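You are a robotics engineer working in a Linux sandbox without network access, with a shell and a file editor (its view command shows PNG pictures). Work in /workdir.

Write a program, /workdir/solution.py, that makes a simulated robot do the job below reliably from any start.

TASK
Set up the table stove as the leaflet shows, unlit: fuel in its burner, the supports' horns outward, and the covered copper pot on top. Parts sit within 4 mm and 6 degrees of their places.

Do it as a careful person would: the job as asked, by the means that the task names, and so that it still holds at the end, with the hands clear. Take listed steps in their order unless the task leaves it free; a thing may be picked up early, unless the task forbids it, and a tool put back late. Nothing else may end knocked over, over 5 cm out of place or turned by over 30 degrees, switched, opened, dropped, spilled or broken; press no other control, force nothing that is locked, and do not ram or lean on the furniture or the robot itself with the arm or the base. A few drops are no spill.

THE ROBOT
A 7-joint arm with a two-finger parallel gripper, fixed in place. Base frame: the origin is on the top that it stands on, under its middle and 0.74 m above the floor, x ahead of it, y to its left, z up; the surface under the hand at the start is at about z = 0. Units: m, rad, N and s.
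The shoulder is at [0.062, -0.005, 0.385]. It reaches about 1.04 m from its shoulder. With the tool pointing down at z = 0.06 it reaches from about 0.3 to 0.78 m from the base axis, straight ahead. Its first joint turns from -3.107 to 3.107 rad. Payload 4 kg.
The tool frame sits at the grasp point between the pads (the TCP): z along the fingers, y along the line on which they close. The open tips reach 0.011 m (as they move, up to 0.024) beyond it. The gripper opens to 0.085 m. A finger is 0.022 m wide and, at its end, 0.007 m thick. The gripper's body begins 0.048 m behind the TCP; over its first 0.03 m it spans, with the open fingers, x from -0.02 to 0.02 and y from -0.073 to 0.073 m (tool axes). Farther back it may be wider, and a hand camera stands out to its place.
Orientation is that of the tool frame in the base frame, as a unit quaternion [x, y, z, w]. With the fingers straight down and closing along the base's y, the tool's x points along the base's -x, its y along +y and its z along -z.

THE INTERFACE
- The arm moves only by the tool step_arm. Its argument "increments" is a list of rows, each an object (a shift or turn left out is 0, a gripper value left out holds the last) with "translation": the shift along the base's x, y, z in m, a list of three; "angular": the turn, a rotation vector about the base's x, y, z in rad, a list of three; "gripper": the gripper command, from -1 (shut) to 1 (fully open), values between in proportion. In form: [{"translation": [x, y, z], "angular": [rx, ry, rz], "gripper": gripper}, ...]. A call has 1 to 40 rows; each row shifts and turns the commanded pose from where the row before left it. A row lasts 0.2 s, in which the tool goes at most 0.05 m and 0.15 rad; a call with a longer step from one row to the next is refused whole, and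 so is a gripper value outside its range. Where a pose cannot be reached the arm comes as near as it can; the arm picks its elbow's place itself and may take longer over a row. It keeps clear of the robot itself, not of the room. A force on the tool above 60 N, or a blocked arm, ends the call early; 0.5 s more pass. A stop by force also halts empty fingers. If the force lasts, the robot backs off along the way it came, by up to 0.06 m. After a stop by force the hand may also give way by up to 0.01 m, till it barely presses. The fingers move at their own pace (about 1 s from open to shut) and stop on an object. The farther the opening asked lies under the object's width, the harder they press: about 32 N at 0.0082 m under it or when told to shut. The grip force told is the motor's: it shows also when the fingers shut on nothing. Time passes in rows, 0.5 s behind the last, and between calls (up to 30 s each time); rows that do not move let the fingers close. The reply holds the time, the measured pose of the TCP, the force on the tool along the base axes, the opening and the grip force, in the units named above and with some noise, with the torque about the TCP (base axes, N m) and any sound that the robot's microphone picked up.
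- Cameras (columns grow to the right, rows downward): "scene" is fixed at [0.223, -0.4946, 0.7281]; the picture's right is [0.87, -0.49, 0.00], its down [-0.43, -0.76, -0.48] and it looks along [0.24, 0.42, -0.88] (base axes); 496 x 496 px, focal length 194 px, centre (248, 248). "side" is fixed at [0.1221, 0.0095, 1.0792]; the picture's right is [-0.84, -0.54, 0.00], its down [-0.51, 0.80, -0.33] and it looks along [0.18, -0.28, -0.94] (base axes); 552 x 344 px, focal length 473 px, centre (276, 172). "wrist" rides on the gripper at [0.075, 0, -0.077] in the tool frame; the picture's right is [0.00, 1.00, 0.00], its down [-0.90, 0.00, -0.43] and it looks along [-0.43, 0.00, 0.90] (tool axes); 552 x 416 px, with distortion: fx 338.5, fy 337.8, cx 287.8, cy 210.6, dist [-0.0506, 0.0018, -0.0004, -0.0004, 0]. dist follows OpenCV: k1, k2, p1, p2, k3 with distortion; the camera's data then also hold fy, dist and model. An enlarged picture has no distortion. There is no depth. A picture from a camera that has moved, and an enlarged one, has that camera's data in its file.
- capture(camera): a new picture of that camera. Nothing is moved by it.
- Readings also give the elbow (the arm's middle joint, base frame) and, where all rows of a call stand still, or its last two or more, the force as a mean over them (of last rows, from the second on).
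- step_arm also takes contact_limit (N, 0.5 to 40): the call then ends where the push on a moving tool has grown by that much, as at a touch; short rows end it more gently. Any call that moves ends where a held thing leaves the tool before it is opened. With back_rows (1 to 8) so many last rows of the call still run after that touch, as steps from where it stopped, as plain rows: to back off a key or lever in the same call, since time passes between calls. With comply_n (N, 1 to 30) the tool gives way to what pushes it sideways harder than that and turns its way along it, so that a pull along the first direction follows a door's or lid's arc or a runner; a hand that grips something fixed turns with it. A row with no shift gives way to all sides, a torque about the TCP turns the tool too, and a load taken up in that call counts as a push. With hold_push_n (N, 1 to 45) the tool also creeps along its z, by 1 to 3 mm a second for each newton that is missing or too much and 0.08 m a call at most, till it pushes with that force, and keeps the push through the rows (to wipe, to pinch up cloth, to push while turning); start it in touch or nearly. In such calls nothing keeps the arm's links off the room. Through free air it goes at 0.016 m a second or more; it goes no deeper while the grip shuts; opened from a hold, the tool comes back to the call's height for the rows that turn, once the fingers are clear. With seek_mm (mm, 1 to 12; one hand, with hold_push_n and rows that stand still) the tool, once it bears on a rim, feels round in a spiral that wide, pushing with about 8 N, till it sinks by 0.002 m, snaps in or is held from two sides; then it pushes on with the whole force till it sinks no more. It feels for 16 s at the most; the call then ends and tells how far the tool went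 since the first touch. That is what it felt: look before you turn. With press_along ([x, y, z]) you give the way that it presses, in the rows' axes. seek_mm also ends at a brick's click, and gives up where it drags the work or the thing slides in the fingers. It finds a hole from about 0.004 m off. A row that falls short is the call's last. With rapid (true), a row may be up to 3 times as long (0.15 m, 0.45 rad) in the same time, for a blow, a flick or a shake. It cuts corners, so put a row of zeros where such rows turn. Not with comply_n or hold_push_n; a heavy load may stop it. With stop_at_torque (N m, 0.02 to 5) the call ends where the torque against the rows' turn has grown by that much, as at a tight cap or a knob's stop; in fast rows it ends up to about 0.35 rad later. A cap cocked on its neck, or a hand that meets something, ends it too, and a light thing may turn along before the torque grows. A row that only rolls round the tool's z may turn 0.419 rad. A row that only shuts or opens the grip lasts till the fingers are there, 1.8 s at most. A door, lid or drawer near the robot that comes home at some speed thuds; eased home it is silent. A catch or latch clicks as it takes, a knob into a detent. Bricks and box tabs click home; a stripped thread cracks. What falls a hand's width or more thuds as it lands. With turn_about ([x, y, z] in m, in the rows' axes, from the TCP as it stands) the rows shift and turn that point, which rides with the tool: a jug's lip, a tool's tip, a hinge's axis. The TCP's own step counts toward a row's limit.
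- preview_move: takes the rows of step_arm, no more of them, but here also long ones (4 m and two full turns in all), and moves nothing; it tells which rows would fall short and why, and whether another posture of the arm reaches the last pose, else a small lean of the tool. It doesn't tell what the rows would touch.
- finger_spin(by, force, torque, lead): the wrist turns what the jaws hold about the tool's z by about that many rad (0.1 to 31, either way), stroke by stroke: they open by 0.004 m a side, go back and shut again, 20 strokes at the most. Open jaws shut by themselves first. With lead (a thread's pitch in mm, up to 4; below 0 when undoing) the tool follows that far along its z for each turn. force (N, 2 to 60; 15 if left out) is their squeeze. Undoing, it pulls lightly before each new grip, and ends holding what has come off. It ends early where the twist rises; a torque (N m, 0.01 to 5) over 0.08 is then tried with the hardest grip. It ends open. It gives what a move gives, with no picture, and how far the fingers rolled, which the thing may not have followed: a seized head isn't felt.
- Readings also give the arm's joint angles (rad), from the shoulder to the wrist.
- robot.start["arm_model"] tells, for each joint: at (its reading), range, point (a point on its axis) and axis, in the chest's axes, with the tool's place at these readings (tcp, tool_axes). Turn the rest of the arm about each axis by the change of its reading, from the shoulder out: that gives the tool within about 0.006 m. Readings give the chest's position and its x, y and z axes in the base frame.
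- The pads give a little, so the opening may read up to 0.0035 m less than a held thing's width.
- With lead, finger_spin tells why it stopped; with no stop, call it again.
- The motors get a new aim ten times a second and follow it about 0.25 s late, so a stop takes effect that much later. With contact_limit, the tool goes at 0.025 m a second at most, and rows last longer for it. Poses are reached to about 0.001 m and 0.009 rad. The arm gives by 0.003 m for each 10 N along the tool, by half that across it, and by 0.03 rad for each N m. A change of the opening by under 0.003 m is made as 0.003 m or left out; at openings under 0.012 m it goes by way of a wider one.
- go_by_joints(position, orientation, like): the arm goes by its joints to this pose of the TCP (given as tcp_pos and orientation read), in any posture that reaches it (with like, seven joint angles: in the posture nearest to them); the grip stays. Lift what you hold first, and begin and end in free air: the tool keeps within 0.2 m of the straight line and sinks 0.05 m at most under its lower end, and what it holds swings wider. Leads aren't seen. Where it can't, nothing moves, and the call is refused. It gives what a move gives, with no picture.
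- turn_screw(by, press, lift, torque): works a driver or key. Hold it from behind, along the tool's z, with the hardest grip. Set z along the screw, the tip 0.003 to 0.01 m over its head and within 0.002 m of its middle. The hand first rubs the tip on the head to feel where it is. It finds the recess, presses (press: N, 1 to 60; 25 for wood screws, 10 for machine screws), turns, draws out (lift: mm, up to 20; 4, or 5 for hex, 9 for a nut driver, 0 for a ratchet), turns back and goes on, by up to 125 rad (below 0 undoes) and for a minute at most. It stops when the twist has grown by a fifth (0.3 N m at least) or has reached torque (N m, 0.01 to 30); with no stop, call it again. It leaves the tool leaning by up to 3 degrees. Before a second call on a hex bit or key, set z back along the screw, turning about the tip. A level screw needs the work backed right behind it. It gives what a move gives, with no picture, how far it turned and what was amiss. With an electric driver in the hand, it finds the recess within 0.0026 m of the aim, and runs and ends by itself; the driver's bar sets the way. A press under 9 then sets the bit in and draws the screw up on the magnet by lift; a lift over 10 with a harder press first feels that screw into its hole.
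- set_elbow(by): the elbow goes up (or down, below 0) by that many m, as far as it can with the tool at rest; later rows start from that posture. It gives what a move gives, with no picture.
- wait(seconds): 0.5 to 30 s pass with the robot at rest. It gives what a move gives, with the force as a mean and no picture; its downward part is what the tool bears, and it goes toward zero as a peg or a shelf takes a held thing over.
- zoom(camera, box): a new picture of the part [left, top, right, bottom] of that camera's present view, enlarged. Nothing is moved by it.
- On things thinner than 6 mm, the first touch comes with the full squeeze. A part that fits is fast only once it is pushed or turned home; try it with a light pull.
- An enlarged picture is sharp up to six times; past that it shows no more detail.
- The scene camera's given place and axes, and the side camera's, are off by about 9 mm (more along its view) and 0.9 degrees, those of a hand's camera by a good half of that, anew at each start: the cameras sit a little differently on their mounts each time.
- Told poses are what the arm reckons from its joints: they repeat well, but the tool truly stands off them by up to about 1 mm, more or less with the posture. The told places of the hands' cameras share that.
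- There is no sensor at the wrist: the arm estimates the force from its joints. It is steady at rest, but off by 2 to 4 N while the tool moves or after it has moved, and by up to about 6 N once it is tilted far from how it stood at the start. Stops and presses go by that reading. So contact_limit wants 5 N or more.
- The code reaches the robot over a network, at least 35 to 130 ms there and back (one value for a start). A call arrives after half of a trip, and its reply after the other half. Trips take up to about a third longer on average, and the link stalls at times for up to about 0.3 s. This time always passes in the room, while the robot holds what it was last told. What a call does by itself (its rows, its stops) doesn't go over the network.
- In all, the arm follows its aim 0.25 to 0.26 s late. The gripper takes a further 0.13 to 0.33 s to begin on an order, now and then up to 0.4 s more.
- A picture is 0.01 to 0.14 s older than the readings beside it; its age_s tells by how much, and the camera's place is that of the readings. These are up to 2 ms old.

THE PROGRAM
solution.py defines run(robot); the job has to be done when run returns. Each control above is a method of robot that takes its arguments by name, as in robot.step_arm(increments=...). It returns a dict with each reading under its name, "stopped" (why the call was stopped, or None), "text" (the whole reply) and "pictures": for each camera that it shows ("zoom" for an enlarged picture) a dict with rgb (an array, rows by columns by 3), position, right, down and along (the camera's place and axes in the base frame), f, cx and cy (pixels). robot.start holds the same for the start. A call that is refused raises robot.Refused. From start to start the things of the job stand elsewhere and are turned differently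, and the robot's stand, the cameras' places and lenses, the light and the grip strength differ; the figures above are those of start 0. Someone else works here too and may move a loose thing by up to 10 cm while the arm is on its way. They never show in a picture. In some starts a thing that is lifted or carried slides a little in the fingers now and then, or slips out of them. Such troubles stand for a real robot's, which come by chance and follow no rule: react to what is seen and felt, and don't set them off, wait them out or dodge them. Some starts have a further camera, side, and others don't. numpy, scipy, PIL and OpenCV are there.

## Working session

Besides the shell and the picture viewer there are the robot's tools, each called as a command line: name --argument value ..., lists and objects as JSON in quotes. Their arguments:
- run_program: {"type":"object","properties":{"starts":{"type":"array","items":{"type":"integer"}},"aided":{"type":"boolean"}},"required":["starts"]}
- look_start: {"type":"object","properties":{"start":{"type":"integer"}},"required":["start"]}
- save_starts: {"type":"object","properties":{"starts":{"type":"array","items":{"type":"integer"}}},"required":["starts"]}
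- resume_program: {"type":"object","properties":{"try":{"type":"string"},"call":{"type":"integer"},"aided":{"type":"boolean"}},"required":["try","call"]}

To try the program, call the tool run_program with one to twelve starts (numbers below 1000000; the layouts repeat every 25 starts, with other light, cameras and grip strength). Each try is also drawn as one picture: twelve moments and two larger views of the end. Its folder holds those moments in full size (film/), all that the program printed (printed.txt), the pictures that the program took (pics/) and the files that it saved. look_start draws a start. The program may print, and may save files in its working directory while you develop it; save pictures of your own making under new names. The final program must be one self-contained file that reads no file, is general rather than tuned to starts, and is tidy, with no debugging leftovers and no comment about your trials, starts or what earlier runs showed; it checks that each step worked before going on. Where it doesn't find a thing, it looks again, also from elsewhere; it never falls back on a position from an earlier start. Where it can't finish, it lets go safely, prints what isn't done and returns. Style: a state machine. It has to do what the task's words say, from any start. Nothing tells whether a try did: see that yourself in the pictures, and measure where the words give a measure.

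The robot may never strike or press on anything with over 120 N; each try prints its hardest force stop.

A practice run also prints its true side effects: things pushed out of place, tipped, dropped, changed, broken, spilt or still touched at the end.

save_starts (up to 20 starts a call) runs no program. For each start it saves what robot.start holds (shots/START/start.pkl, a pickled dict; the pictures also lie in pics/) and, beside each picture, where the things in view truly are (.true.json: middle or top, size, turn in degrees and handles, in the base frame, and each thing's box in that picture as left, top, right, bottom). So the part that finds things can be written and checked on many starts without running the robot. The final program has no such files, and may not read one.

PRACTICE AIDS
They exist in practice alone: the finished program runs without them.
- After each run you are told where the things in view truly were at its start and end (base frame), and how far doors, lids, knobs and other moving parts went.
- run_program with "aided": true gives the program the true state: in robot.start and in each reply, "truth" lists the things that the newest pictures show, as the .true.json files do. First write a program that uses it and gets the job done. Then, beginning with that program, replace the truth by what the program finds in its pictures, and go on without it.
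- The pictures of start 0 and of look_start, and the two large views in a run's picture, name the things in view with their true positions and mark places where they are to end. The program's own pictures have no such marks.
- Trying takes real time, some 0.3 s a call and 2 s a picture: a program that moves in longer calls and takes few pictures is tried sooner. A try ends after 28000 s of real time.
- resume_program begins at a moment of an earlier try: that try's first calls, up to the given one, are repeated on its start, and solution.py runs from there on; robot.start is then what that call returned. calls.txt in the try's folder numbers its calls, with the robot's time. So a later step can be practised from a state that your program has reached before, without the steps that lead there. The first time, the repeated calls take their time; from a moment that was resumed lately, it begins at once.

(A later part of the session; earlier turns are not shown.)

```bash
cd /workdir && cat src/d_vision.py
```

```text
# ---------------------------------------------------------------- pictures

# Each material's shades as (middle, spread) of log(red / green), log(blue / green) and log(green), less the table's.
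SHADES = {
    'table': [((0.0, 0.0, -0.1), (0.06, 0.07, 0.9))],
    'paper': [((0.14, 0.08, 0.2), (0.07, 0.09, 0.7))],
    'steel': [((0.14, 0.11, 0.1), (0.09, 0.11, 1.2)), ((0.06, 0.17, 0.1), (0.07, 0.1, 1.1))],
    'iron': [((0.17, 0.04, -0.8), (0.07, 0.09, 0.6)), ((0.24, -0.14, -1.35), (0.15, 0.17, 0.45))],
    'pink': [((0.57, 0.22, -0.3), (0.2, 0.15, 1.2))],
    'brass': [((0.33, -1.0, -0.4), (0.2, 0.6, 1.4))],
    'copper': [((0.59, -0.29, -0.5), (0.13, 0.15, 1.1)), ((0.85, -0.55, -1.3), (0.33, 0.35, 0.9))],
    'beech': [((0.40, -0.23, -0.4), (0.09, 0.14, 0.8))],
    'walnut': [((0.41, -0.05, -0.85), (0.16, 0.16, 0.55))],
}
TABLE_GREEN = (-0.15, -0.13, 4.8)
RAY_STEPS = np.concatenate([np.arange(1, 40, 1.5), 40 * 1.05 ** np.arange(44)])


def shades_of(rgb):
    logs = np.log(rgb + 4)
    return np.stack([logs[..., 0] - logs[..., 1], logs[..., 2] - logs[..., 1], logs[..., 1]], -1)


def table_shade(rgb, expected):
    """The shade of the green table top in a picture; the expected one where too little of it shows."""
    shades = shades_of(cv2.blur(rgb, (5, 5)))[::3, ::3].reshape(-1, 3)
    shade = np.float32(expected)
    for tolerance in (0.08, 0.06, 0.05):
        near = (length(shades[:, :2] - shade[:2]) < tolerance) & (shades[:, 2] > expected[2] - 1)
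        if near.mean() > 0.08:
            shade = np.median(shades[near], 0)
    return shade


class View:
    """One picture, with the camera's pose and, for the hand's camera, the fingers' place at that time."""

    def __init__(self, picture, table, mount=np.eye(4), tool=None, width=OPEN):
        self.rgb = cv2.GaussianBlur(picture['rgb'].astype(np.float32), (0, 0), 0.7)
        self.size = np.array(self.rgb.shape[1::-1])
        self.focal = np.array([picture['f'], picture.get('fy', picture['f'])])
        self.centre = np.array([picture['cx'], picture['cy']]) - 0.5
        self.bend = picture.get('dist', np.zeros(5))
        axes = np.stack([picture[name] for name in ('right', 'down', 'along')], 1)
        self.told = at(*np.multiply(picture['position'], 1000)) @ turn(*Rotation.from_matrix(axes).as_rotvec())
        self.pose, self.tool, self.width = self.told @ mount, tool, width
        self.table = table_shade(self.rgb, table)
        self.grain = max(float(np.median(length(self.rgb[:, 1:] - self.rgb[:, :-1]))), 1.1)
        self.maps = {}

    @property
    def eye(self):
        return self.pose[:3, 3]

    def pixels(self, points, pose=None):
        seen = apply(inverse(self.pose if pose is None else pose), points)
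        depth = np.maximum(seen[..., 2], 1)
        x, y = np.clip(seen[..., 0] / depth, -1.6, 1.6), np.clip(seen[..., 1] / depth, -1.6, 1.6)
        k1, k2, p1, p2, _ = self.bend
        square = x * x + y * y
        gain = 1 + square * (k1 + k2 * square) + 2 * (p2 * x + p1 * y)
        return np.stack([x * gain + p2 * square, y * gain + p1 * square], -1) * self.focal + self.centre

    def frames(self, pixels):
        return ((pixels >= 3) & (pixels < self.size - 4)).all(-1)

    def pixel_size(self, point):
        return length(point - self.eye) / self.focal[0]

    def shows(self, points, things):
        """Which points lie in the picture, hidden neither by these things nor by the fingers."""
        shown = self.frames(self.pixels(points))
        start = points[shown]
        way, far = unit(self.eye - start), length(self.eye - start)
        free = np.ones(len(start), bool)
        for thing in things:
            foot = np.clip(((thing.middle - start) * way).sum(1), 0, far)
            near = np.flatnonzero(free & (length(start + foot[:, None] * way - thing.middle) < thing.shape.reach + 2))
            steps = RAY_STEPS[RAY_STEPS < foot[near].max(initial=0) + thing.shape.reach]
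            steps = np.minimum(steps, far[near, None] - 40)
            gaps = thing.distance(start[near, None] + way[near, None] * steps[..., None])
            free[near] = (gaps > np.minimum(0.04 * steps, 1.5) - 0.35).all(1)
        if self.tool is not None:
            steps = np.minimum(np.arange(45, 140, 3), far[:, None])
            rays = apply(inverse(self.tool), self.eye - way[:, None] * steps[..., None])
            free &= finger_distance(rays, self.width).min(1, initial=np.inf) > 1.5
        shown[shown] = free
        return shown

    def sample(self, image, pixels):
        pixels = pixels.astype(np.float32)
        if not pixels.size:
            return np.zeros(pixels.shape[:-1] + image.shape[2:])
        return cv2.remap(image, pixels[..., 0], pixels[..., 1], cv2.INTER_LINEAR, borderMode=cv2.BORDER_REPLICATE)

    def likeness(self, material):
        """How much each pixel looks like the material, from 0 to 1."""
        if material not in self.maps:
            shades = shades_of(cv2.GaussianBlur(self.rgb, (0, 0), 0.8)) - self.table
            apart = np.min([(((shades - np.float32(middle)) / np.float32(spread)) ** 2).sum(-1)
                            for middle, spread in SHADES[material]], 0)
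            self.maps[material] = 1 / (1 + np.minimum(apart, 100) ** 3)
        return self.maps[material]

    def edginess(self, slack):
        """How clear an edge lies within `slack` pixels of each pixel, for eight directions laid side by side."""
        if slack not in self.maps:
            across, down = (cv2.Sobel(self.rgb, -1, dx, dy, scale=1 / 8) for dx, dy in ((1, 0), (0, 1)))
            slopes = np.array([length(across * np.float32(np.cos(a)) + down * np.float32(np.sin(a)))
                               for a in np.arange(8) * np.pi / 8])
            clear = np.maximum(slopes - 1.5 * np.roll(slopes, 4, 0), 0) / (slopes + 2 * self.grain)
            spread = np.ones((slack + 1, slack + 1), np.uint8)
            self.maps[slack] = np.hstack([cv2.GaussianBlur(cv2.dilate(layer, spread), (0, 0), slack / 2) for layer in clear])
        return self.maps[slack]

    def edge_points(self, thing, others):
        """Visible points on a thing's edges: their places, their normals in the picture and their weights."""
        step = 5 * max(1, thing.shape.radius / 60) * self.pixel_size(thing.middle)
        edges = carry_edges(thing.pose, thing.shape.edges(apply(inverse(thing.pose), self.eye), step))
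        edges = edges[self.shows(edges[:, :3], [thing, *others])]
        along = self.pixels(edges[:, :3] + edges[:, 3:] / 2) - self.pixels(edges[:, :3] - edges[:, 3:] / 2)
        return edges[:, :3], unit(along)[:, ::-1] * [1, -1], np.minimum(length(along) / 5, 1)

    def edge_scores(self, points, normals, weights, slack):
        """For each of several placings of a thing's edge points, how much of an edge lies near them."""
        layer = np.round(np.arctan2(normals[:, 1], normals[:, 0]) / (np.pi / 8)) % 8
        pixels = self.pixels(points)
        edges = self.sample(self.edginess(slack), pixels + layer[:, None] * [self.size[0], 0]) * self.frames(pixels)
        return edges @ weights / (weights.sum() + 3)

    def match(self, points, normals, window):
        """For each edge point the likeliest edge in the picture along its normal: how far off, and how surely one."""
        steps = np.arange(-window - 1, window + 1.01, 0.5)
        line = self.pixels(points)[:, None] + steps[:, None] * normals[:, None]
        along = (normals[:, ::-1] * [1, -1])[:, None]
        profile = sum(self.sample(self.rgb, line + k * along) for k in (-2, -1, 0, 1, 2)) / 5
        slope = length(profile[:, 2:] - profile[:, :-2])
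        before, here, after, steps = slope[:, :-2], slope[:, 1:-1], slope[:, 2:], steps[2:-2]
        appeal = np.sqrt(here) * np.exp(-0.5 * (steps / (0.6 * window)) ** 2) * ((here > before) & (here >= after))
        best = np.arange(len(points)), appeal.argmax(1)
        fraction = (before[best] - after[best]) / np.minimum(before[best] - 2 * here[best] + after[best], -1e-6)
        sureness = np.clip(here[best] / self.grain / 2 - 0.5, 0, 1) * (appeal[best] > 0)
        return steps[best[1]] + 0.25 * np.clip(fraction, -1, 1), sureness

    def correspondences(self, thing, others, window):
        points, normals, weights = self.edge_points(thing, others)
        away, sureness = self.match(points, normals, window)
        return points, normals, self.pixels(points) + away[:, None] * normals, weights * sureness

    def patches(self, thing, others):
        """Visible points on a thing's faces, by material, and on the ground close round it."""
        groups = [(material, apply(thing.pose, skin)) for material, skin in thing.shape.skins]
        groups = [(material, points[thing.distance(points + 2 * unit(self.eye - points)) > 1]) for material, points in groups]
        corners = apply(thing.pose, thing.shape.outline)
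        ground = corners + unit((corners - thing.middle) * [1, 1, 0]) * max(5, thing.shape.reach / 8)
        ground[:, 2] = corners[:, 2].min() + 0.5
        groups.append((None, ground))
        shown = self.shows(np.vstack([points for _, points in groups]), [thing, *others])
        shown = np.split(shown, np.cumsum([len(points) for _, points in groups]))
        return [(material, points[mask]) for (material, points), mask in zip(groups, shown)]

    def colour_match(self, thing, others, shifts=np.zeros((1, 3))):
        """For each shift of the thing: how far its faces have their colour, and how far the ground round it has, too."""
        *faces, (_, ground) = self.patches(thing, others)
        inside = np.hstack([self.sample(self.likeness(material), self.pixels(points + shifts[:, None]))
                            for material, points in faces])
        outside = self.sample(self.likeness(thing.shape.material), self.pixels(ground + shifts[:, None]))
        return inside.sum(1) / (inside.shape[1] + 3), outside.sum(1) / (outside.shape[1] + 3)

    def edge_match(self, thing, others):
        """The share of a thing's visible edges that the picture has."""
        points, normals, weights = self.edge_points(thing, others)
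        away, sureness = self.match(points, normals, 2.5)
        return (weights * sureness / (1 + (away / 1.2) ** 4)).sum() / (weights.sum() + 3)

    def share_in_sight(self, thing, others):
        corners = apply(thing.pose, thing.shape.outline)
        return self.shows(corners + [0, 0, 1], others).mean()


# ---------------------------------------------------------------- fitting shapes to pictures

def robust_solve(misses, weights, start, spread, scale):
    """The parameters, in units of their expected `spread` about zero, that make the misses (pixels) small."""
    spread, scaled = np.asarray(spread, float), np.array(start, float)
    free = np.flatnonzero(spread)
    for _ in range(4):
        miss = misses(scaled * spread)
        slopes = np.stack([(misses((scaled + 1e-3 * np.eye(len(spread))[k]) * spread) - miss) / 1e-3 for k in free], 1)
        trust = weights / (1 + (miss / scale) ** 2) ** 2 / (4 * scale ** 2)
        scaled[free] -= np.linalg.solve(slopes.T @ (slopes * trust[:, None]) + np.eye(len(free)),
                                        slopes.T @ (miss * trust) + scaled[free])
    return scaled


def fit(views, thing, others, pivot, spread, windows=(6, 4, 2.5, 2)):
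    """Moves a thing, in the axes of `pivot` and by about `spread`, till its edges lie on those in the views."""
    own, scaled = inverse(pivot) @ thing.pose, np.zeros(6)
    for window in windows:
        found = [view.correspondences(thing, others, window) for view in views]
        local = [apply(own @ inverse(thing.pose), points) for points, *_ in found]

        def misses(six):
            moved = pivot @ offset(six)
            return np.concatenate([((view.pixels(apply(moved, points)) - goals) * normals).sum(1)
                                   for view, points, (_, normals, goals, _) in zip(views, local, found)])

        scaled = robust_solve(misses, np.concatenate([f[3] for f in found]), scaled, spread, window / 3)
        thing.pose = pivot @ offset(scaled * spread) @ own
    return thing


def calibrate(views, base, others, mount):
    """Refines the camera's mount and the base's place together, from views of the base from several sides."""
    spread = np.array([5, 5, 15, 0.01, 0.01, 0.01, 10, 10, 0, 0, 0, 0.1])
    first, scaled = base.pose, np.zeros(12)
    for window in (3, 2.5, 2, 2):
        found = [view.correspondences(base, others, window) for view in views]
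        local = [apply(inverse(base.pose), points) for points, *_ in found]

        def misses(both):
            camera, place = mount @ offset(both[:6]), first @ offset(both[6:])
            return np.concatenate([((view.pixels(apply(place, points), view.told @ camera) - goals) * normals).sum(1)
                                   for view, points, (_, normals, goals, _) in zip(views, local, found)])

        for scale in (8, 3, window / 3):
            scaled = robust_solve(misses, np.concatenate([f[3] for f in found]), scaled, spread, scale)
        base.pose = first @ offset((scaled * spread)[6:])
        for view in views:
            view.pose = view.told @ mount @ offset((scaled * spread)[:6])
    return mount @ offset((scaled * spread)[:6])


def square_grid(half, step):
    steps = np.arange(-int(half / step), int(half / step) + 1) * step
    return np.stack(np.broadcast_arrays(steps[:, None], steps, 0.0), -1)


def candidates(view, thing, centre, reach, count):
    """The spots within reach of the centre where a patch of the thing's colour and size lies, best first."""
    shape, cell = thing.shape, max(thing.shape.reach / 12, 3)
    faces = apply(thing.pose, shape.skins[0][1]) - thing.middle * [1, 1, 0]
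    faces = faces[thing.distance(faces + thing.middle * [1, 1, 0] + [0, 0, 2]) > 1]
    radii = length(square_grid(1.25 * shape.reach + 2 * cell, cell))
    inner = np.histogram(length(faces[:, :2]), np.arange(0, radii.max() + 2 * cell, cell))[0]
    inner = cv2.blur((inner / (np.arange(len(inner)) + 0.5))[(radii / cell).astype(int)], (2, 2))
    outer = 1.0 * ((inner < 0.05 * inner.max()) & (radii < 1.25 * length(faces[:, :2]).max() + 2 * cell))
    spots = square_grid(reach + shape.reach, cell) + [*centre[:2], faces[:, 2].mean()]
    pixels = view.pixels(spots)
    colour = np.where(view.frames(pixels), view.sample(view.likeness(shape.material), pixels), 0.2)
    appeal = cv2.filter2D(colour, -1, inner / inner.sum() - outer / outer.sum())
    appeal[length(spots[..., :2] - centre[:2]) > reach] = 0
    found = []
    while len(found) < count and appeal.max() > 0.15:
        found.append(spots[np.unravel_index(appeal.argmax(), appeal.shape)] * [1, 1, 0])
        appeal[length(spots[..., :2] - found[-1][:2]) < 0.7 * shape.reach] = 0
    return found


def guesses(view, thing, others, spot, leeway, count):
    """The likeliest turns and places of a thing that rests as it does now, within `leeway` of the spot."""
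    shape = thing.shape
    step = max(shape.reach / 12, 1.5 * view.pixel_size(spot))
    shifts = square_grid(leeway, step).reshape(-1, 3)
    slack = 2 if step < 3 * view.pixel_size(spot) else 4
    period = shape.period if abs(thing.pose[2, 2]) > 0.99 else 2 * np.pi
    turns = np.arange(0, period + 1e-6, 1.5 * step / shape.reach)
    found = []
    for angle in turns:
        trial = Thing(shape, at(*spot) @ turn(z=angle) @ at(*-thing.middle[:2]) @ thing.pose)
        points, normals, weights = view.edge_points(trial, others)
        inside, outside = view.colour_match(trial, others, shifts)
        scores = view.edge_scores(points + shifts[:, None], normals, weights, slack) + inside - outside
        found.append((scores.max(), angle, at(*shifts[scores.argmax()]) @ trial.pose))
    best = []
    for _, angle, pose in sorted(found, key=lambda entry: -entry[0]):
        if len(best) < count and all(abs(wrap((angle - other) * 2 * np.pi / period)) > 1 for other, _ in best):
            best.append((angle, pose))
    return [pose for _, pose in best]


def slipped_poses(view, thing, others, grip, sags):
    """The likeliest poses of a thing that may have slid and swung between the pads, whose axes `grip` gives."""
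    points, normals, weights = view.edge_points(thing, others)
    points, normals, weights = (values[::len(points) // 70 + 1] for values in (points, normals, weights))
    shifts = np.array(list(itertools.product(np.arange(-9, 10, 1.5), (-1, 0, 1), np.arange(-6, 17, 1.5))))
    found = []
    for swing, sag in itertools.product(np.arange(-27, 28, 1.5) * DEG, sags):
        turned = turn(sag, swing) @ inverse(grip)
        scores = view.edge_scores(apply(grip, apply(turned, points) + shifts[:, None]), normals, weights, 4)
        found += [(scores[k], grip @ at(*shifts[k]) @ turned @ thing.pose) for k in np.argsort(-scores)[:4]]
    best = []
    for _, pose in sorted(found, key=lambda entry: -entry[0]):
        if len(best) < 12 and not any(alike(pose, other, 2.5, 2.5 * DEG) for other in best):
            best.append(pose)
    return best


def settle(view, thing, others, leeway=6.0):
    """Slides and turns a resting thing onto its edges in the view. Tells how well it then matches, from 0 to 1."""
    widest = np.clip(leeway / view.pixel_size(thing.middle), 3, 14)
    turning = 0 if thing.shape.period == 0 and abs(thing.pose[2, 2]) > 0.99 else leeway / thing.shape.reach
    fit([view], thing, others, at(*thing.middle), [leeway, leeway, 0, 0, 0, turning], np.geomspace(widest, 2, 4))
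    return agreement(view, thing, others)


def agreement(view, thing, others):
    inside, _ = view.colour_match(thing, others)
    return view.edge_match(thing, others) * min(1.5 * inside[0], 1)


def detect(view, shape, rests, others, centre, reach):
    """Looks for a shape in one of its resting poses. Gives the best match: how good it is, and the thing."""
    best = 0, None
    for rest in rests:
        for spot in candidates(view, Thing(shape, rest), centre, reach, 3):
            for pose in guesses(view, Thing(shape, rest), others, spot, 0.4 * shape.reach, 2):
                thing = Thing(shape, pose)
                quality = settle(view, thing, others, max(shape.reach / 12, 3))
                quality *= min(view.share_in_sight(thing, others) / 0.6, 1)
                if quality > best[0]:
                    best = quality, thing
            if best[0] > 0.7:
                break
    return best


def detect_leaflet(views, base):
    """The leaflet's board near the base: paper all over its face, and table before it and beside it."""
    foot, top = np.insert(LEAFLET.solids[0].outline[[0, 2]], 1, 0, 1)
    face = [foot + (top - foot) * up + (0, y, 0) for up in (0.03, 0.2, 0.45, 0.7, 0.97) for y in np.linspace(-202, 202, 7)]
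    around = [foot + (-10, y, 0) for y in np.linspace(-200, 200, 14)]
    around += [foot + (top - foot) * up + (0, y, 0) for up in np.linspace(0, 0.9, 7) for y in (-220, 220)]
    points, signs = np.array(face + around), np.repeat([1, -1], [len(face), len(around)])

    def best_of(origin, turns, shifts, blur):
        images = [cv2.blur(view.likeness('paper') - view.likeness('table'), (blur, blur)) for view in views]
        found = []
        for angle in turns:
            axes, scores = origin @ turn(z=angle), 0
            for view, image in zip(views, images):
                pixels = view.pixels(apply(axes, points + shifts[:, None]))
                scores = scores + (view.sample(image, pixels) * view.frames(pixels)) @ signs
            scores = scores * (apply(axes, shifts) @ axes[:3, 0] > 400)
            found.append((scores.max(), axes @ at(*shifts[scores.argmax()])))
        return max(found, key=lambda entry: entry[0])

    behind = square_grid(180, 15).reshape(-1, 3) * [1, 2, 0] + [360, 0, 0]
    _, pose = best_of(base.pose, np.arange(0, 360, 5) * DEG, behind, 15)
    _, pose = best_of(pose, np.arange(-8, 9, 2) * DEG, square_grid(40, 4).reshape(-1, 3) * [1, 3, 0], 7)
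    score, pose = best_of(pose, np.arange(-2, 3) * DEG, square_grid(12, 3).reshape(-1, 3), 5)
    return Thing(LEAFLET, pose) if score > 20 else None
```

```bash
cd /workdir && cat src/f_job.py; cat devtail.py 2>/dev/null || ls src
```

```text
# ---------------------------------------------------------------- the job

GOOD, FAIR = 0.55, 0.35
PATIENCE = 8
UPRIGHT = [np.eye(4)]


class Job:
    """The state machine. Each state is a method that returns the next one."""

    def __init__(self, robot):
        self.arm = Arm(robot)
        self.mount, self.table = np.eye(4), TABLE_GREEN
        self.camera = inverse(self.arm.pose) @ View(robot.start['pictures']['wrist'], self.table).told
        self.fixed_cameras = [name for name in robot.start['pictures'] if name != 'wrist']
        self.views = []
        self.fixtures = [Thing(STAND, np.eye(4))]
        self.stove = self.rack = self.leaflet = None
        self.loose, self.last_seen = {}, {}
        self.full_slots, self.taken_seats = list(RACK_SLOTS), []
        self.steps = list(STEPS)
        self.centre = np.eye(4)
        self.part = self.hold = None
        self.hold_match = 0
        self.setbacks = 0

    def run(self):
        state = self.survey
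        while state:
            try:
                state = state()
            except (Trouble, self.arm.robot.Refused) as trouble:
                print(f'{state.__name__}: {trouble}')
                self.setbacks += 1
                state = self.recover if self.setbacks <= PATIENCE else None

    # ------------------------------------------------------------ what is known of the room

    @property
    def step(self):
        return self.steps[0]

    @property
    def from_rack(self):
        """Whether the step's part still stands in the holder."""
        return self.step.shape is SUPPORT and len(self.full_slots) == self.steps.count(self.step)

    @property
    def source(self):
        """The thing that the step's part is, or stands in."""
        return self.rack if self.from_rack else self.loose.get(self.step.shape)

    def things(self, *but):
        known = [*self.fixtures, self.stove, self.rack, *self.loose.values()]
        return [thing for thing in known if thing is not None and thing not in but]

    def others(self, thing):
        """All that may hide a thing, the part in the hand included."""
        held = [self.part] if self.hold is not None and thing is not self.part else []
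        return self.things(thing) + held

    def seats(self):
        """The part's poses on the stove that will do; pot and lid follow the part under them."""
        centre = self.centre if self.step.shape in (POT, LID) else np.eye(4)
        return [centre @ seat for seat in self.step.seats
                if self.step.shape is not SUPPORT or all(length(seat[:3, 3] - other) > 20 for other in self.taken_seats)]

    def tool_points(self):
        points = hand_points(round(self.arm.width))
        if self.hold is None:
            return points
        return np.vstack([points, apply(self.hold, self.part.shape.corners[::3])])

    def is_gripping(self):
        return abs(self.arm.width - self.step.width) < min(3.5, self.step.width / 2)

    # ------------------------------------------------------------ moving and looking

    def travel(self, goal):
        floor = 110 if self.hold is None else 72
        route = plan_route(self.arm, goal, self.tool_points(), self.things(), floor)
        if route is None:
            raise Trouble('no clear way')
        for pose in route:
            self.arm.swing(pose)

    def slide(self, goal, **feeling):
        self.arm.slide(goal, **feeling)
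        if self.arm.stopped:
            raise Trouble(self.arm.stopped)

    def look(self):
        view = View(self.arm.picture('wrist'), self.table, self.mount, self.arm.pose, self.arm.width)
        if not self.views:
            self.table = view.table
        self.views = self.views[-11:] + [view]
        if self.hold is not None:
            self.part.pose = self.arm.pose @ self.hold
        return view

    def look_at(self, target, distance, spin=None, tilt=25):
        """A picture of a point; `spin` asks for the camera's side, in degrees from straight outward."""
        options = []
        for own_spin, own_tilt in itertools.product(range(-150, 151, 30), (0, 12, 25, 38, 50)):
            turned = facing(azimuth(target) + own_spin * DEG, own_tilt * DEG)
            camera = turned @ self.camera
            pose = at(*(target - distance * (camera[:3, 2] - 0.08 * camera[:3, 1]) - camera[:3, 3])) @ turned
            joints = posture(pose)
            if joints is not None:
                cost = 0.5 * np.abs(joints - self.arm.joints).max() if spin is None else abs(own_spin - spin) / 30
                options.append((cost + abs(own_tilt - tilt) / 12 + 2 * abs(joints[2]), pose))
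        pose, _ = cheapest(options, lambda pose: tightness(clearance(apply(pose, self.tool_points()), self.things()), 30), 4)
        if pose is None:
            raise Trouble('no place to look from')
        self.travel(pose)
        return self.look()

    def best_detection(self, views, shape, poses, centre, reach, but=None):
        best, others = (GOOD, None), self.others(but)
        for view in views:
            quality, thing = detect(view, shape, poses, others, centre, reach)
            if quality > best[0]:
                best = quality, thing
                if quality > 0.7 and view.share_in_sight(thing, others) > 0.95:
                    break
        return best[1]

    def confirm(self, view, thing):
        """Whether a resting thing is seen at or near its place, which is then corrected."""
        trial = Thing(thing.shape, thing.pose)
        if settle(view, trial, self.others(thing), 6) < GOOD:
            trial = self.best_detection([view], thing.shape, [thing.pose], thing.middle, 140, thing)
        if trial:
            thing.pose = trial.pose
        return trial is not None

    def review(self, view, *but):
        """Follows those things in the view that have been moved."""
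        for thing in [self.rack, *self.loose.values()]:
            if thing and thing not in but and view.share_in_sight(thing, self.others(thing)) > 0.6:
                self.confirm(view, thing)

    def measure_hold(self, view):
        """Fits the part in the hand, where it may have slid or swung between the pads."""
        part, others = self.part, self.others(self.part)
        grip = self.arm.pose @ at(z=tip_reach(self.arm.width) - 10)
        spread = np.array([1, 0.8, 1, 0.02, 0.03, 0.02])
        if self.hold_match and not self.step.wall:
            spread *= [1, 0.3, 1, 0, 1, 0]

        def refined(pose):
            thing = fit([view], Thing(part.shape, pose), others, grip, spread, (6, 4, 2.5, 2))
            return view.edge_match(thing, others), thing.pose

        match, pose = refined(part.pose)
        sags = np.arange(-3, 4, 1.5) * DEG if self.step.wall else [0]
        while match < (0.9 * self.hold_match or 0.8):
            slid = max(map(refined, slipped_poses(view, Thing(part.shape, pose), others, grip, sags)), key=lambda entry: entry[0])
            if slid[0] < match + 0.08:
                break
            match, pose = slid
        if not self.hold_match or match > view.edge_match(part, others) + 0.08:
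            part.pose, self.hold, self.hold_match = pose, inverse(self.arm.pose) @ pose, match

    def see_stove(self, view):
        """Where the stove appears in this view; the small errors that the picture has, it has for a held part, too."""
        seen = Thing(self.stove.shape, self.stove.pose)
        fit([view], seen, self.others(self.stove), seen.pose @ at(z=PLATE_TOP), [2, 2, 1, 0.004, 0.004, 0.01])
        return seen.pose

    # ------------------------------------------------------------ planning

    def plan_grasp(self, part):
        step, things, others = self.step, self.things(), self.things(self.source)
        options = []
        for grasp in grasps(step):
            pose = part.pose @ grasp
            joints = posture(pose)
            if joints is not None:
                options.append((awkwardness(pose, joints, self.arm.joints), (grasp, joints)))

        def rate(option):
            grasp, joints = option
            pose = part.pose @ grasp
            way = along_way(hand_points(round(step.opening)), pose @ at(z=-APPROACH), pose)
            if posture(pose @ at(z=-APPROACH)) is None or posture(at(z=60) @ pose) is None or clearance(way, things).min() < 1.5:
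                return np.inf
            return tightness(clearance(way, others).min(), 1.5) + self.plan_place(inverse(grasp), joints, others, 2)[1]

        best, _ = cheapest(options, rate, 14)
        if best is None:
            raise Trouble(f'no way to take the {step.shape.name}')
        return best[0]

    def plan_place(self, hold, joints_before, things, enough):
        step, options = self.step, []
        for seat in self.seats():
            pose = self.stove.pose @ seat @ inverse(hold)
            joints = posture(pose)
            if joints is not None:
                options.append((awkwardness(pose, joints, joints_before), seat))

        def rate(seat):
            pose = self.stove.pose @ seat @ inverse(hold)
            above, behind = at(z=step.entry + 30) @ pose, pose @ at(z=-APPROACH)
            if posture(above) is None or posture(behind) is None:
                return np.inf
            ways = [along_way(hand_points(round(step.width)), above, pose), along_way(hand_points(round(step.opening)), behind, pose)]
            return tightness(clearance(np.vstack(ways), things).min(), 1.0)

        return cheapest(options, rate, enough)

    # ------------------------------------------------------------ states

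    def survey(self):
        """Finds the base, and looks over the table to both sides of it."""
        side, ahead = 90 * np.sign(self.arm.joints[6]), azimuth(self.arm.pose[:3, 3])
        self.stove = None
        views = [self.look_at(around_arm(450, ahead), 600, side)]
        views += [View(self.arm.picture(name), TABLE_GREEN) for name in self.fixed_cameras]
        quality, base = max((detect(view, BASE, UPRIGHT, self.things(), around_arm(400, ahead), 600) for view in views),
                            key=lambda entry: entry[0])
        if quality < FAIR:
            raise Trouble('the stove base is not to be seen')
        self.stove = base
        angles = azimuth(base.middle) + np.array([-0.6, 0, 0.6])
        for angle in angles if angles[1] > ahead else angles[::-1]:
            self.look_at(around_arm(450, angle), 600, side)
        return self.measure

    def measure(self):
        """Learns from the base how the camera truly sits on the hand, then finds the leaflet and the parts."""
        side = np.sign(self.arm.joints[6])
        base, close = self.stove, []
        for spin, tilt in ((90, 25), (30, 0), (-30, 25), (-120, 0)):
            view = self.look_at(base.middle, 270, side * spin, tilt)
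            _, seen = detect(view, BASE, UPRIGHT, [], base.middle, 130)
            if seen is None:
                raise Trouble('the stove base is not where it was')
            seen.pose = turned_like(seen.pose, base.pose)
            trials = [fit([view], Thing(BASE, at(*(lift * unit(view.eye - seen.middle))) @ seen.pose), [], at(*seen.middle),
                          [8, 8, 8, 0.01, 0.01, 0.04], (12, 8, 5, 3, 2)) for lift in (-16, 0, 16)]
            best = max(trials, key=lambda trial: view.edge_match(trial, []))
            if not close:
                base.pose = seen.pose
            view.pose = base.pose @ inverse(best.pose) @ view.pose
            close.append(view)
        mount = calibrate(close, base, [], self.mount)
        if min(view.edge_match(base, []) for view in close) < GOOD:
            raise Trouble('the views of the base disagree')
        self.mount = mount
        for view in self.views:
            view.pose = view.told @ mount
        self.leaflet = detect_leaflet(self.views, base)
        if self.leaflet is None:
            raise Trouble('the leaflet is not to be seen')
        self.fixtures += [self.leaflet, Thing(WALL, self.leaflet.pose)]
        base.pose = turned_like(base.pose, self.leaflet.pose)
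        for shape in (POT, LID, RING, SPREADER, CUP, BLOCK):
            thing = self.best_detection(self.views, shape, UPRIGHT, base.middle, 620)
            if thing:
                self.loose[shape] = thing
        self.rack = self.best_detection(self.views, rack_with(self.full_slots), UPRIGHT, base.middle, 450)
        return self.choose

    def choose(self):
        if not self.steps:
            return self.finish
        return self.pick if self.source else self.find

    def find(self):
        """Looks for the step's part: round the place where it was last, then all over the table."""
        shape = rack_with(self.full_slots) if self.from_rack else self.step.shape
        poses = UPRIGHT if self.from_rack else rests(shape, 0) + rests(shape, PLATE_TOP)
        last = self.last_seen.get(self.step.shape)
        lookouts = [] if last is None else [(last * [1, 1, 0], 380, None), (last * [1, 1, 0], 380, 0)]
        lookouts += [(around_arm(420, azimuth(self.stove.middle) + angle), 520, None) for angle in (0, 0.55, 1.0, -0.55, -1.0)]
        self.arm.grip(OPEN)
        for target, distance, spin in lookouts:
            view = self.look_at(target, distance, spin)
            self.review(view)
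            thing = self.best_detection([view], shape, poses, target, distance)
            if thing and self.from_rack:
                self.rack = thing
            elif thing:
                self.loose[shape] = thing
            if thing:
                return self.pick
        raise Trouble(f'the {shape.name} is not to be seen')

    def pick(self):
        step, source = self.step, self.source
        slot = min(self.full_slots, key=lambda slot: length((source.pose @ slot)[:2, 3])) if self.from_rack else np.eye(4)
        rest = rack_with([other for other in self.full_slots if other is not slot])
        self.arm.grip(step.opening)
        for _ in range(4):
            part = Thing(step.shape, source.pose @ slot)
            grasp = self.plan_grasp(part)
            planned = part.pose @ grasp
            self.travel(planned @ at(z=-APPROACH))
            view = self.look()
            self.last_seen[step.shape] = source.middle
            if not self.confirm(view, source):
                self.forget_source()
                raise Trouble(f'the {step.shape.name} is not where it was')
            self.review(view, source)
            part.pose = source.pose @ slot
            if self.from_rack:
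                fit([view], part, [Thing(rest, source.pose)], part.pose, [1, 1, 0, 0.015, 0.005, 0.015], (4, 3, 2))
            pose = part.pose @ grasp
            way = along_way(hand_points(round(step.opening)), pose @ at(z=-APPROACH), pose)
            if alike(pose, planned, 12, 9 * DEG) and clearance(way, self.things()).min() > 0.5:
                break
        else:
            raise Trouble(f'no steady sight of the {step.shape.name}')
        self.slide(pose @ at(z=15 - APPROACH))
        self.slide(pose, pace=5, contact_limit=10)
        view, beside = self.look(), [Thing(rest, source.pose)] if self.from_rack else []
        fit([view], part, beside, at(*part.middle), [1, 1, 0, 0, 0, 0.005])
        self.debug = view.edge_match(part, beside), inverse(pose) @ part.pose @ grasp
        if view.edge_match(part, beside) < 0.3:
            raise Trouble(f'the {step.shape.name} is not between the fingers')
        self.arm.grip(0)
        if not self.is_gripping():
            raise Trouble(f'the fingers missed the {step.shape.name}')
        if self.from_rack:
            self.full_slots, self.rack.shape = [other for other in self.full_slots if other is not slot], rest
        else:
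            self.forget_source()
        x, _, z = (inverse(self.arm.pose) @ part.pose @ grasp)[:3, 3]
        self.part, self.hold, self.hold_match = part, at(x, 0, z) @ inverse(grasp), 0
        self.slide(at(z=35) @ self.arm.pose, pace=10)
        self.measure_hold(self.look())
        return self.place

    def forget_source(self):
        if self.from_rack:
            self.rack = None
        else:
            del self.loose[self.step.shape]

    def place(self):
        step = self.step
        seat, _ = self.plan_place(self.hold, self.arm.joints, self.things(), 5)
        if seat is None:
            raise Trouble(f'no way to set the {step.shape.name} down')
        self.travel(at(z=step.entry + 28) @ self.stove.pose @ seat @ inverse(self.hold))
        for height in (12, 7):
            view, hold = self.look(), self.hold
            self.measure_hold(view)
            if not alike(hold, self.hold, 4, 4 * DEG):
                return self.place
            target = self.see_stove(view) @ seat
            self.slide(at(z=step.entry + height) @ target @ inverse(self.hold), pace=8)
        for height in (4, 3, 2, 2):
            self.slide(at(z=step.entry + height) @ target @ inverse(self.hold), pace=8)
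            if length((self.arm.pose @ self.hold - target)[:2, 3]) < step.play:
                break
        for push in (9, 14):
            aim = min(self.height_over(target), 0) - 4
            self.arm.slide(at(z=aim - self.height_over(target)) @ self.arm.pose, pace=3, contact_limit=push)
            if aim + 1.5 < self.height_over(target) < 2 or not self.is_gripping():
                break
        if self.height_over(target) > 2.5 or not self.is_gripping():
            raise Trouble(f'the {step.shape.name} stops {self.height_over(target):.0f} mm short')
        self.arm.grip(step.opening)
        self.part.pose, self.hold = self.stove.pose @ seat, None
        self.last_seen[step.shape] = self.part.middle
        self.slide(self.arm.pose @ at(z=-APPROACH))
        return self.check

    def height_over(self, target):
        return (self.arm.pose @ self.hold - target)[2, 3]

    def check(self):
        """Sees whether the part that was let go sits in its place."""
        step, view = self.step, self.look()
        seat = inverse(self.stove.pose) @ self.part.pose
        stove = Thing(self.stove.shape, self.stove.pose)
        both = Thing(stove.shape.plus(step.shape, seat), stove.pose)
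        fit([view], both, self.things(self.stove), stove.pose @ at(z=PLATE_TOP), [2, 2, 1, 0.004, 0.004, 0.01])
        stove.pose = both.pose
        seen = Thing(step.shape, stove.pose @ seat)
        others = [stove, *self.things(self.stove)]
        fit([view], seen, others, seen.pose, [2, 2, 0.5, 0.02, 0.02, 0.03])
        error = inverse(stove.pose @ seat) @ seen.pose
        self.debug = error, view.edge_match(seen, others), view.colour_match(seen, others)[0]
        if view.edge_match(seen, others) < FAIR:
            raise Trouble(f'the {step.shape.name} is not in its place')
        self.centre = at(*(seat @ error)[:2, 3])
        self.stove.shape = self.stove.shape.plus(step.shape, self.centre @ at(*-seat[:2, 3]) @ seat)
        if step.shape is SUPPORT:
            self.taken_seats.append(seat[:3, 3])
        print(f'{step.shape.name}: in place')
        self.steps.pop(0)
        self.setbacks = 0
        return self.choose

    def recover(self):
        """Gets clear after a setback, and takes the job up again where it stands."""
        if self.leaflet is None:
            return self.survey
        if self.hold is not None and self.is_gripping():
            self.slide(at(z=25) @ self.arm.pose)
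            return self.place
        if self.hold is not None:
            self.last_seen[self.step.shape] = apply(self.arm.pose @ self.hold, self.part.shape.middle)
            self.hold = None
        self.arm.grip(self.step.opening)
        if clearance(apply(self.arm.pose, self.tool_points()), self.things()) < 35:
            self.slide(self.arm.pose @ at(z=-50))
        return self.choose

    def finish(self):
        self.slide(at(z=60) @ self.arm.pose)
        print('The stove is set up.')


def run(robot):
    Job(robot).run()


# ---- dev logging
import pickle, time, traceback
class Tap:
    def __init__(s, robot): s._r=robot; s.start=robot.start; s.Refused=robot.Refused; s.log=[('start',{},robot.start)]
    def __getattr__(s,name):
        f=getattr(s._r,name)
        def call(**kw):
            try: r=f(**kw)
            except s.Refused as e:
                s.log.append((name,kw,str(e))); print('#%d REFUSED'%(len(s.log)-1),name,str(e)[:80],np.round(kw.get('like',0),2)); raise
            s.log.append((name,kw,r))
            if r.get('stopped'): (print if 'changed by as much' not in r['stopped'] else lambda *a:NOTES.append(a[0]+' touch '+str(r['force'])))('#%d'%(len(s.log)-1),name,'stopped:',r['stopped'][:150],r['width'])
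            return r
        return call
def run(robot):
    np.set_printoptions(precision=2,suppress=True,linewidth=200)
    t=Tap(robot); w=time.time()
    try:
        hooks(t)
        Job(t).run()
    except Exception: traceback.print_exc(file=__import__('sys').stdout)
    finally:
        pickle.dump(t.log,open('log.pkl','wb')); open('notes.txt','w').write('\n'.join(x for i,x in enumerate(NOTES) if not i or x!=NOTES[i-1])); print('calls',len(t.log),'t',[e[2]['t'] for e in t.log if isinstance(e[2],dict) and 't' in e[2]][-1],'wall %.0f'%(time.time()-w))
def hooks(t):
    def wrapm(name,after):
        f=getattr(Job,name)
        def g(self,*a,**k):
            before=dict(self.__dict__)
            try: r=None; r=f(self,*a,**k); return r
            finally:
                try: after(self,before,r,*a)
                except Exception as e: print('hook',name,repr(e))
        g.__name__=name; setattr(Job,name,g)
    def six(T): return np.r_[T[:3,3],rotation_of(T)/DEG].round(1).tolist()
    def n(): return '#%d'%(len(t.log)-1)
    def mh(s,b,r,view):
        P=at(z=15); d=inverse(P)@s.hold@inverse(b['hold'])@P
        note(n(),'hold',six(d),'q %.2f w %.1f'%(view.edge_match(s.part,s.others(s.part)),s.arm.width))
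    def note(*a): t.notes.append(' '.join(str(x) for x in a))
    t.notes=NOTES
    wrapm('measure_hold',mh)
    wrapm('see_stove',lambda s,b,r,view:note('   stove',six(inverse(s.stove.pose)@r),'q %.2f'%view.edge_match(Thing(s.stove.shape,r),s.others(s.stove))))
    wrapm('height_over',lambda s,b,r,T:note(n(),'at',six(inverse(T)@s.arm.pose@s.hold)))
    wrapm('check',lambda s,b,r:note(n(),'check',six(s.debug[0]),np.round(np.hstack(s.debug[1:]),2)))
    wrapm('pick',lambda s,b,r:note(n(),'picked',s.step.shape.name,round(s.debug[0],2),six(s.debug[1])) if r else 0)
    wrapm('measure',lambda s,b,r:print('mount',six(s.mount),'found',len(s.loose),s.rack is not None))
NOTES=[]
_print=print
def print(*a,**k):
    NOTES.append(' '.join(str(x) for x in a))
    if not str(a[0]).endswith('in place'): _print(*a,**k)
```

```bash
cd /workdir && ls runs | tail -12; cat nt.py lg.py pics.py rp.py replay.py dv.py; ls shots/6 shots/6/pics; cat shots/6/pics/000_scene.true.json | head -c 2500
```

```text
010_start33
010_start34
010_start35
010_start36
011_start2
012_start2
013_start11
013_start14
013_start22
013_start4
013_start5
013_start6
"nt.py RUN..: the notable lines of the notes"
import sys,re,ast
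for r in sys.argv[1:]:
    print('==',r); P=[];C=[];H=[];S=[]
    for l in open(r+'/notes.txt').read().split('\n'):
        m=re.search(r'\[[^\]]*\]',l)
        v=ast.literal_eval(m.group(0)) if m and ',' in m.group(0) else None
        if ' hold ' in l:
            q=float(l.split('q ')[1].split()[0]); H.append(q)
            if max(map(abs,v))>2.2 or q<.45: print(l)
        elif l.startswith('   stove'):
            q=float(l.split('q ')[1]); S.append(q)
            if max(map(abs,v))>1.3 or q<.5: print(l)
        elif ' at [' in l:
            if max(abs(v[0]),abs(v[1]))>1.5 or v[2]<-2.5: print(l)
        elif ' check ' in l:
            C.append(l.split('] [')[1][:-1].split()[0])
            if max(map(abs,v))>1.6: print(l)
        elif ' picked ' in l:
            P.append(l.split(' [')[0].split()[-1])
            if max(map(abs,v))>1.6: print(l)
        elif 'touch' in l or l.endswith('in place'): pass
        else: print(l[:170])
    print(' pick',' '.join(P),'\n check',' '.join(C),'\n hold min',min(H or [0]),'stove min',min(S or [0]))
import pickle,sys,numpy as np
L=pickle.load(open(sys.argv[1]+'/log.pkl','rb'))
for i in eval('np.r_['+sys.argv[2]+']'):
    n,k,r=L[i]
    if 'increments' in k: rows=k['increments']; k=dict(k); k['increments']=(len(rows),(1000*np.sum([x.get('translation',[0,0,0]) for x in rows],0)).round(1).tolist(),rows[0].get('gripper'))
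    if n=='go_by_joints': k=''
    print(i,n,k,r if isinstance(r,str) else {a:r[a] for a in('t','tcp_pos','force','torque','width','gripper_force') if a in r}, '' if isinstance(r,str) else (r.get('stopped') or '')[:40], '' if isinstance(r,str) or len(sys.argv)<4 else r.get('text'))
"pics.py RUN:i,j RUN:k : montage of logged captures"
import pickle,cv2,sys,numpy as np
from mont import mont
I=[]
for a in sys.argv[1:]:
    r,ii=a.split(':',1); L=pickle.load(open('runs/'+r+'/log.pkl','rb'))
    for i in eval('np.r_['+ii+']'):
        if L[i][0] in('capture','zoom'):
            im=np.ascontiguousarray(list(L[i][2]['pictures'].values())[0]['rgb'][...,::-1]); cv2.putText(im,r[4:]+' #%d'%i,(3,14),0,.5,(0,255,255)); I.append(im)
mont(I,'/workdir/v/a.png',4 if len(I)>9 else 3,460 if len(I)>9 else 552,347 if len(I)>9 else 416,gain=1.4)
"rp.py RUN i,j,k [hooks]: replays a run with prog.py and draws the fitted things on these captures"
from dv import *
import prog, replay
def replay_run(run,wanted=(),strict=False,stop=True,k=1,gamma=1.7):
    log=pickle.load(open(run+'/log.pkl','rb')); F=replay.Fake(log,strict); ims={}
    class Spy:
        start=F.start; Refused=F.Refused; i=0
        def __getattr__(s,name):
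            f=getattr(F,name)
            def call(**kw):
                if F.i in wanted:
                    T=[t for t in job.things()+[job.part] if t is not None and t.shape not in (WALL,STAND,LEAFLET)]
                    ims[F.i]=draw(job.views[-1],T,k=k,gamma=gamma); cv2.putText(ims[F.i],str(F.i),(3,14),0,.5,(0,255,255))
                if wanted and stop and F.i>=max(wanted): raise replay.Diverged('done')
                return f(**kw)
            return call
    job=prog.Job(Spy())
    try: job.run()
    except replay.Diverged as e: print('replay ends:',e)
    return job,ims,log
if __name__=='__main__':
    W=[int(i) for i in eval('np.r_['+sys.argv[2]+']')]; k=int(sys.argv[3]) if len(sys.argv)>3 else 1
    job,ims,log=replay_run(sys.argv[1],W,k=k); mont(list(ims.values()),'v/a.png',3 if k==1 else 2,552*k*(10 if k==1 else 8)//10,416*k*(10 if k==1 else 8)//10)
"replay.py RUN_DIR: runs prog.py on the logged replies until the calls differ"
import pickle,sys,numpy as np
class Diverged(BaseException): pass
class Fake:
    class Refused(Exception): pass
    def __init__(s,log,strict=True): s.log=log; s.start=log[0][2]; s.i=0; s.strict=strict
    def __getattr__(s,name):
        def call(**kw):
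            s.i+=1
            if s.i>=len(s.log): raise Diverged('end')
            n,k,r=s.log[s.i]
            if n!=name: raise Diverged(f'{s.i} {n} {name}')
            if s.strict and name=='go_by_joints' and np.abs(np.subtract(k['position'],kw['position'])).max()>0.01: raise Diverged(f'{s.i} pos')
            if isinstance(r,str): raise s.Refused(r)
            return r
        return call
import pickle, time, sys
from prog import *
from mont import mont
np.set_printoptions(precision=2,suppress=True,linewidth=200)
FULL=rack_with(RACK_SLOTS)
SH={s.name:s for s in (BASE,CUP,BLOCK,SPREADER,SUPPORT,RING,POT,LID,RACK,LEAFLET)}
def tool_of(r):
    T=at(*np.multiply(r['tcp_pos'],1000)); T[:3,:3]=Rotation.from_quat(r['orientation']).as_matrix(); return T
def view_of(e,table=TABLE_GREEN,mount=np.eye(4)): return View(e['pic'],table,mount,tool_of(e['r']),1000*e['r']['width'])
def true_things(truths):
    out={}
    for tr in truths:
        for t in tr or []:
            if t['name'] in SH:
                c=np.multiply(t['centre'],1000); s=SH[t['name']]
                z=t['foot_top_z'][0]*1000
                if s is SUPPORT and abs(z-6.5)<1: z=6.5
                out[(t['name'],round(c[0]/8),round(c[1]/8))]=Thing(s,at(c[0],c[1],z)@turn(z=t['yaw']*DEG+(np.pi/2 if s in (LEAFLET,RACK) else 0)))
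    return list(out.values())
def draw(view,things,others=(),k=2,crop=None,gamma=1.5,match=True):
    im=(255*(np.clip(view.rgb[...,::-1],0,255)/255)**(1/gamma)).astype(np.uint8)
    im=cv2.resize(im,None,fx=k,fy=k,interpolation=cv2.INTER_CUBIC)
    E=[view.edge_points(t,[o for o in list(things)+list(others) if o is not t]) for t in things]; P=np.vstack([e[0] for e in E]); N=np.vstack([e[1] for e in E]); a,c=view.match(P,N,2.5); c=c*4; U=view.pixels(P)
    for u,n,a_,c_ in zip(U,N,a,c):
        col=(0,255,0) if c_>2 and abs(a_)<1 else (0,255,255) if c_>2 else (0,0,255)
        cv2.circle(im,tuple(np.round(((u+0.5)*k-0.5)*16).astype(int)),12,col,-1,cv2.LINE_AA,4)
    if crop is not None and len(U):
        m=((U.min(0)+U.max(0))/2*k).astype(int); h=int(max((U.max(0)-U.min(0)).max()/2*k+crop,20))
        im=im[max(m[1]-h,0):m[1]+h,max(m[0]-h,0):m[0]+h]
    return im
def dataset():
    "start -> (views, true things), with calibrated mounts"
    cal=pickle.load(open('cal.pkl','rb')); D={}
    for s in cal:
        f=f'runs/010_start{s}/log.pkl' if s>2 else 'runs/008_start2/log.pkl'
        L=pickle.load(open(f,'rb')); L=[e for e in L if e['tag'] in('base','survey','cup','block','spreader','ring','lid','pot')]
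        V=[]; table=view_of(L[0]).table
        for e in L:
            v=view_of(e,table); v.pose=v.told@cal[s][0]; v.tag=e['tag']; v.mount=cal[s][0]; v.truth=true_things([e['truth']]); V.append(v)
        T=true_things([e['truth'] for e in L])
        for t in T:
            if t.shape is BASE: t.pose=cal[s][1]
        D[s]=V,T
    return D
shots/6:
pics
start.pkl

shots/6/pics:
000_scene.json
000_scene.png
000_scene.true.json
000_side.json
000_side.png
000_side.true.json
000_wrist.json
000_wrist.png
000_wrist.true.json
{"time_s": 0.0, "things": [{"name": "stove base", "centre": [0.394, 0.075, 0.021], "size": [0.19, 0.19, 0.041], "yaw": -35.0, "tilt": 0, "foot_top_z": [0.0, 0.041], "box": [205, 211, 249, 244]}, {"name": "fuel cup", "centre": [0.248, 0.167, 0.012], "size": [0.05, 0.05, 0.024], "yaw": 51.0, "tilt": 0, "foot_top_z": [0.0, 0.024], "box": [193, 218, 203, 227]}, {"name": "fuel block", "centre": [0.255, 0.27, 0.014], "size": [0.037, 0.037, 0.027], "yaw": 140.0, "tilt": 0, "foot_top_z": [0.0, 0.027], "box": [192, 207, 199, 214]}, {"name": "flame spreader", "centre": [0.184, 0.033, 0.026], "size": [0.07, 0.07, 0.052], "yaw": 65.0, "tilt": 0, "foot_top_z": [0.0, 0.052], "box": [182, 234, 198, 249]}, {"name": "pot support", "centre": [0.463, -0.164, 0.05], "size": [0.032, 0.008, 0.088], "yaw": 25.0, "tilt": 0, "foot_top_z": [0.007, 0.094], "box": [254, 243, 261, 257]}, {"name": "pot support", "centre": [0.481, -0.202, 0.05], "size": [0.032, 0.008, 0.088], "yaw": 25.0, "tilt": 0, "foot_top_z": [0.007, 0.094], "box": [261, 248, 268, 262]}, {"name": "pot support", "centre": [0.499, -0.24, 0.05], "size": [0.032, 0.008, 0.088], "yaw": 25.0, "tilt": 0, "foot_top_z": [0.007, 0.094], "box": [268, 253, 276, 268]}, {"name": "pot support", "centre": [0.517, -0.278, 0.05], "size":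 [0.032, 0.008, 0.088], "yaw": 25.0, "tilt": 0, "foot_top_z": [0.007, 0.094], "box": [276, 259, 283, 273]}, {"name": "trivet ring", "centre": [0.115, 0.282, 0.007], "size": [0.14, 0.14, 0.014], "yaw": -43.0, "tilt": 0, "foot_top_z": [0.0, 0.014], "box": [164, 207, 183, 224]}, {"name": "copper pot", "centre": [0.597, -0.071, 0.028], "size": [0.208, 0.148, 0.056], "yaw": -47.0, "tilt": 0, "foot_top_z": [0.0, 0.056], "box": [255, 220, 295, 245]}, {"name": "wooden pot lid", "centre": [0.267, 0.513, 0.017], "size": [0.152, 0.152, 0.034], "yaw": -163.0, "tilt": 0, "foot_top_z": [0.0, 0.034], "box": [178, 182, 202, 196]}, {"name": "leaflet", "centre": [0.608, 0.187, 0.133], "size": [0.42, 0.193, 0.265], "yaw": -45.0, "tilt": 0, "foot_top_z": [0.0, 0.265], "box": [218, 153, 303, 225]}, {"name": "support holder", "centre": [0.489, -0.222, 0.011], "size": [0.17, 0.06, 0.022], "yaw": -65.0, "tilt": 0, "foot_top_z": [0.0, 0.022], "box": [249, 251, 286, 281]}]}
```

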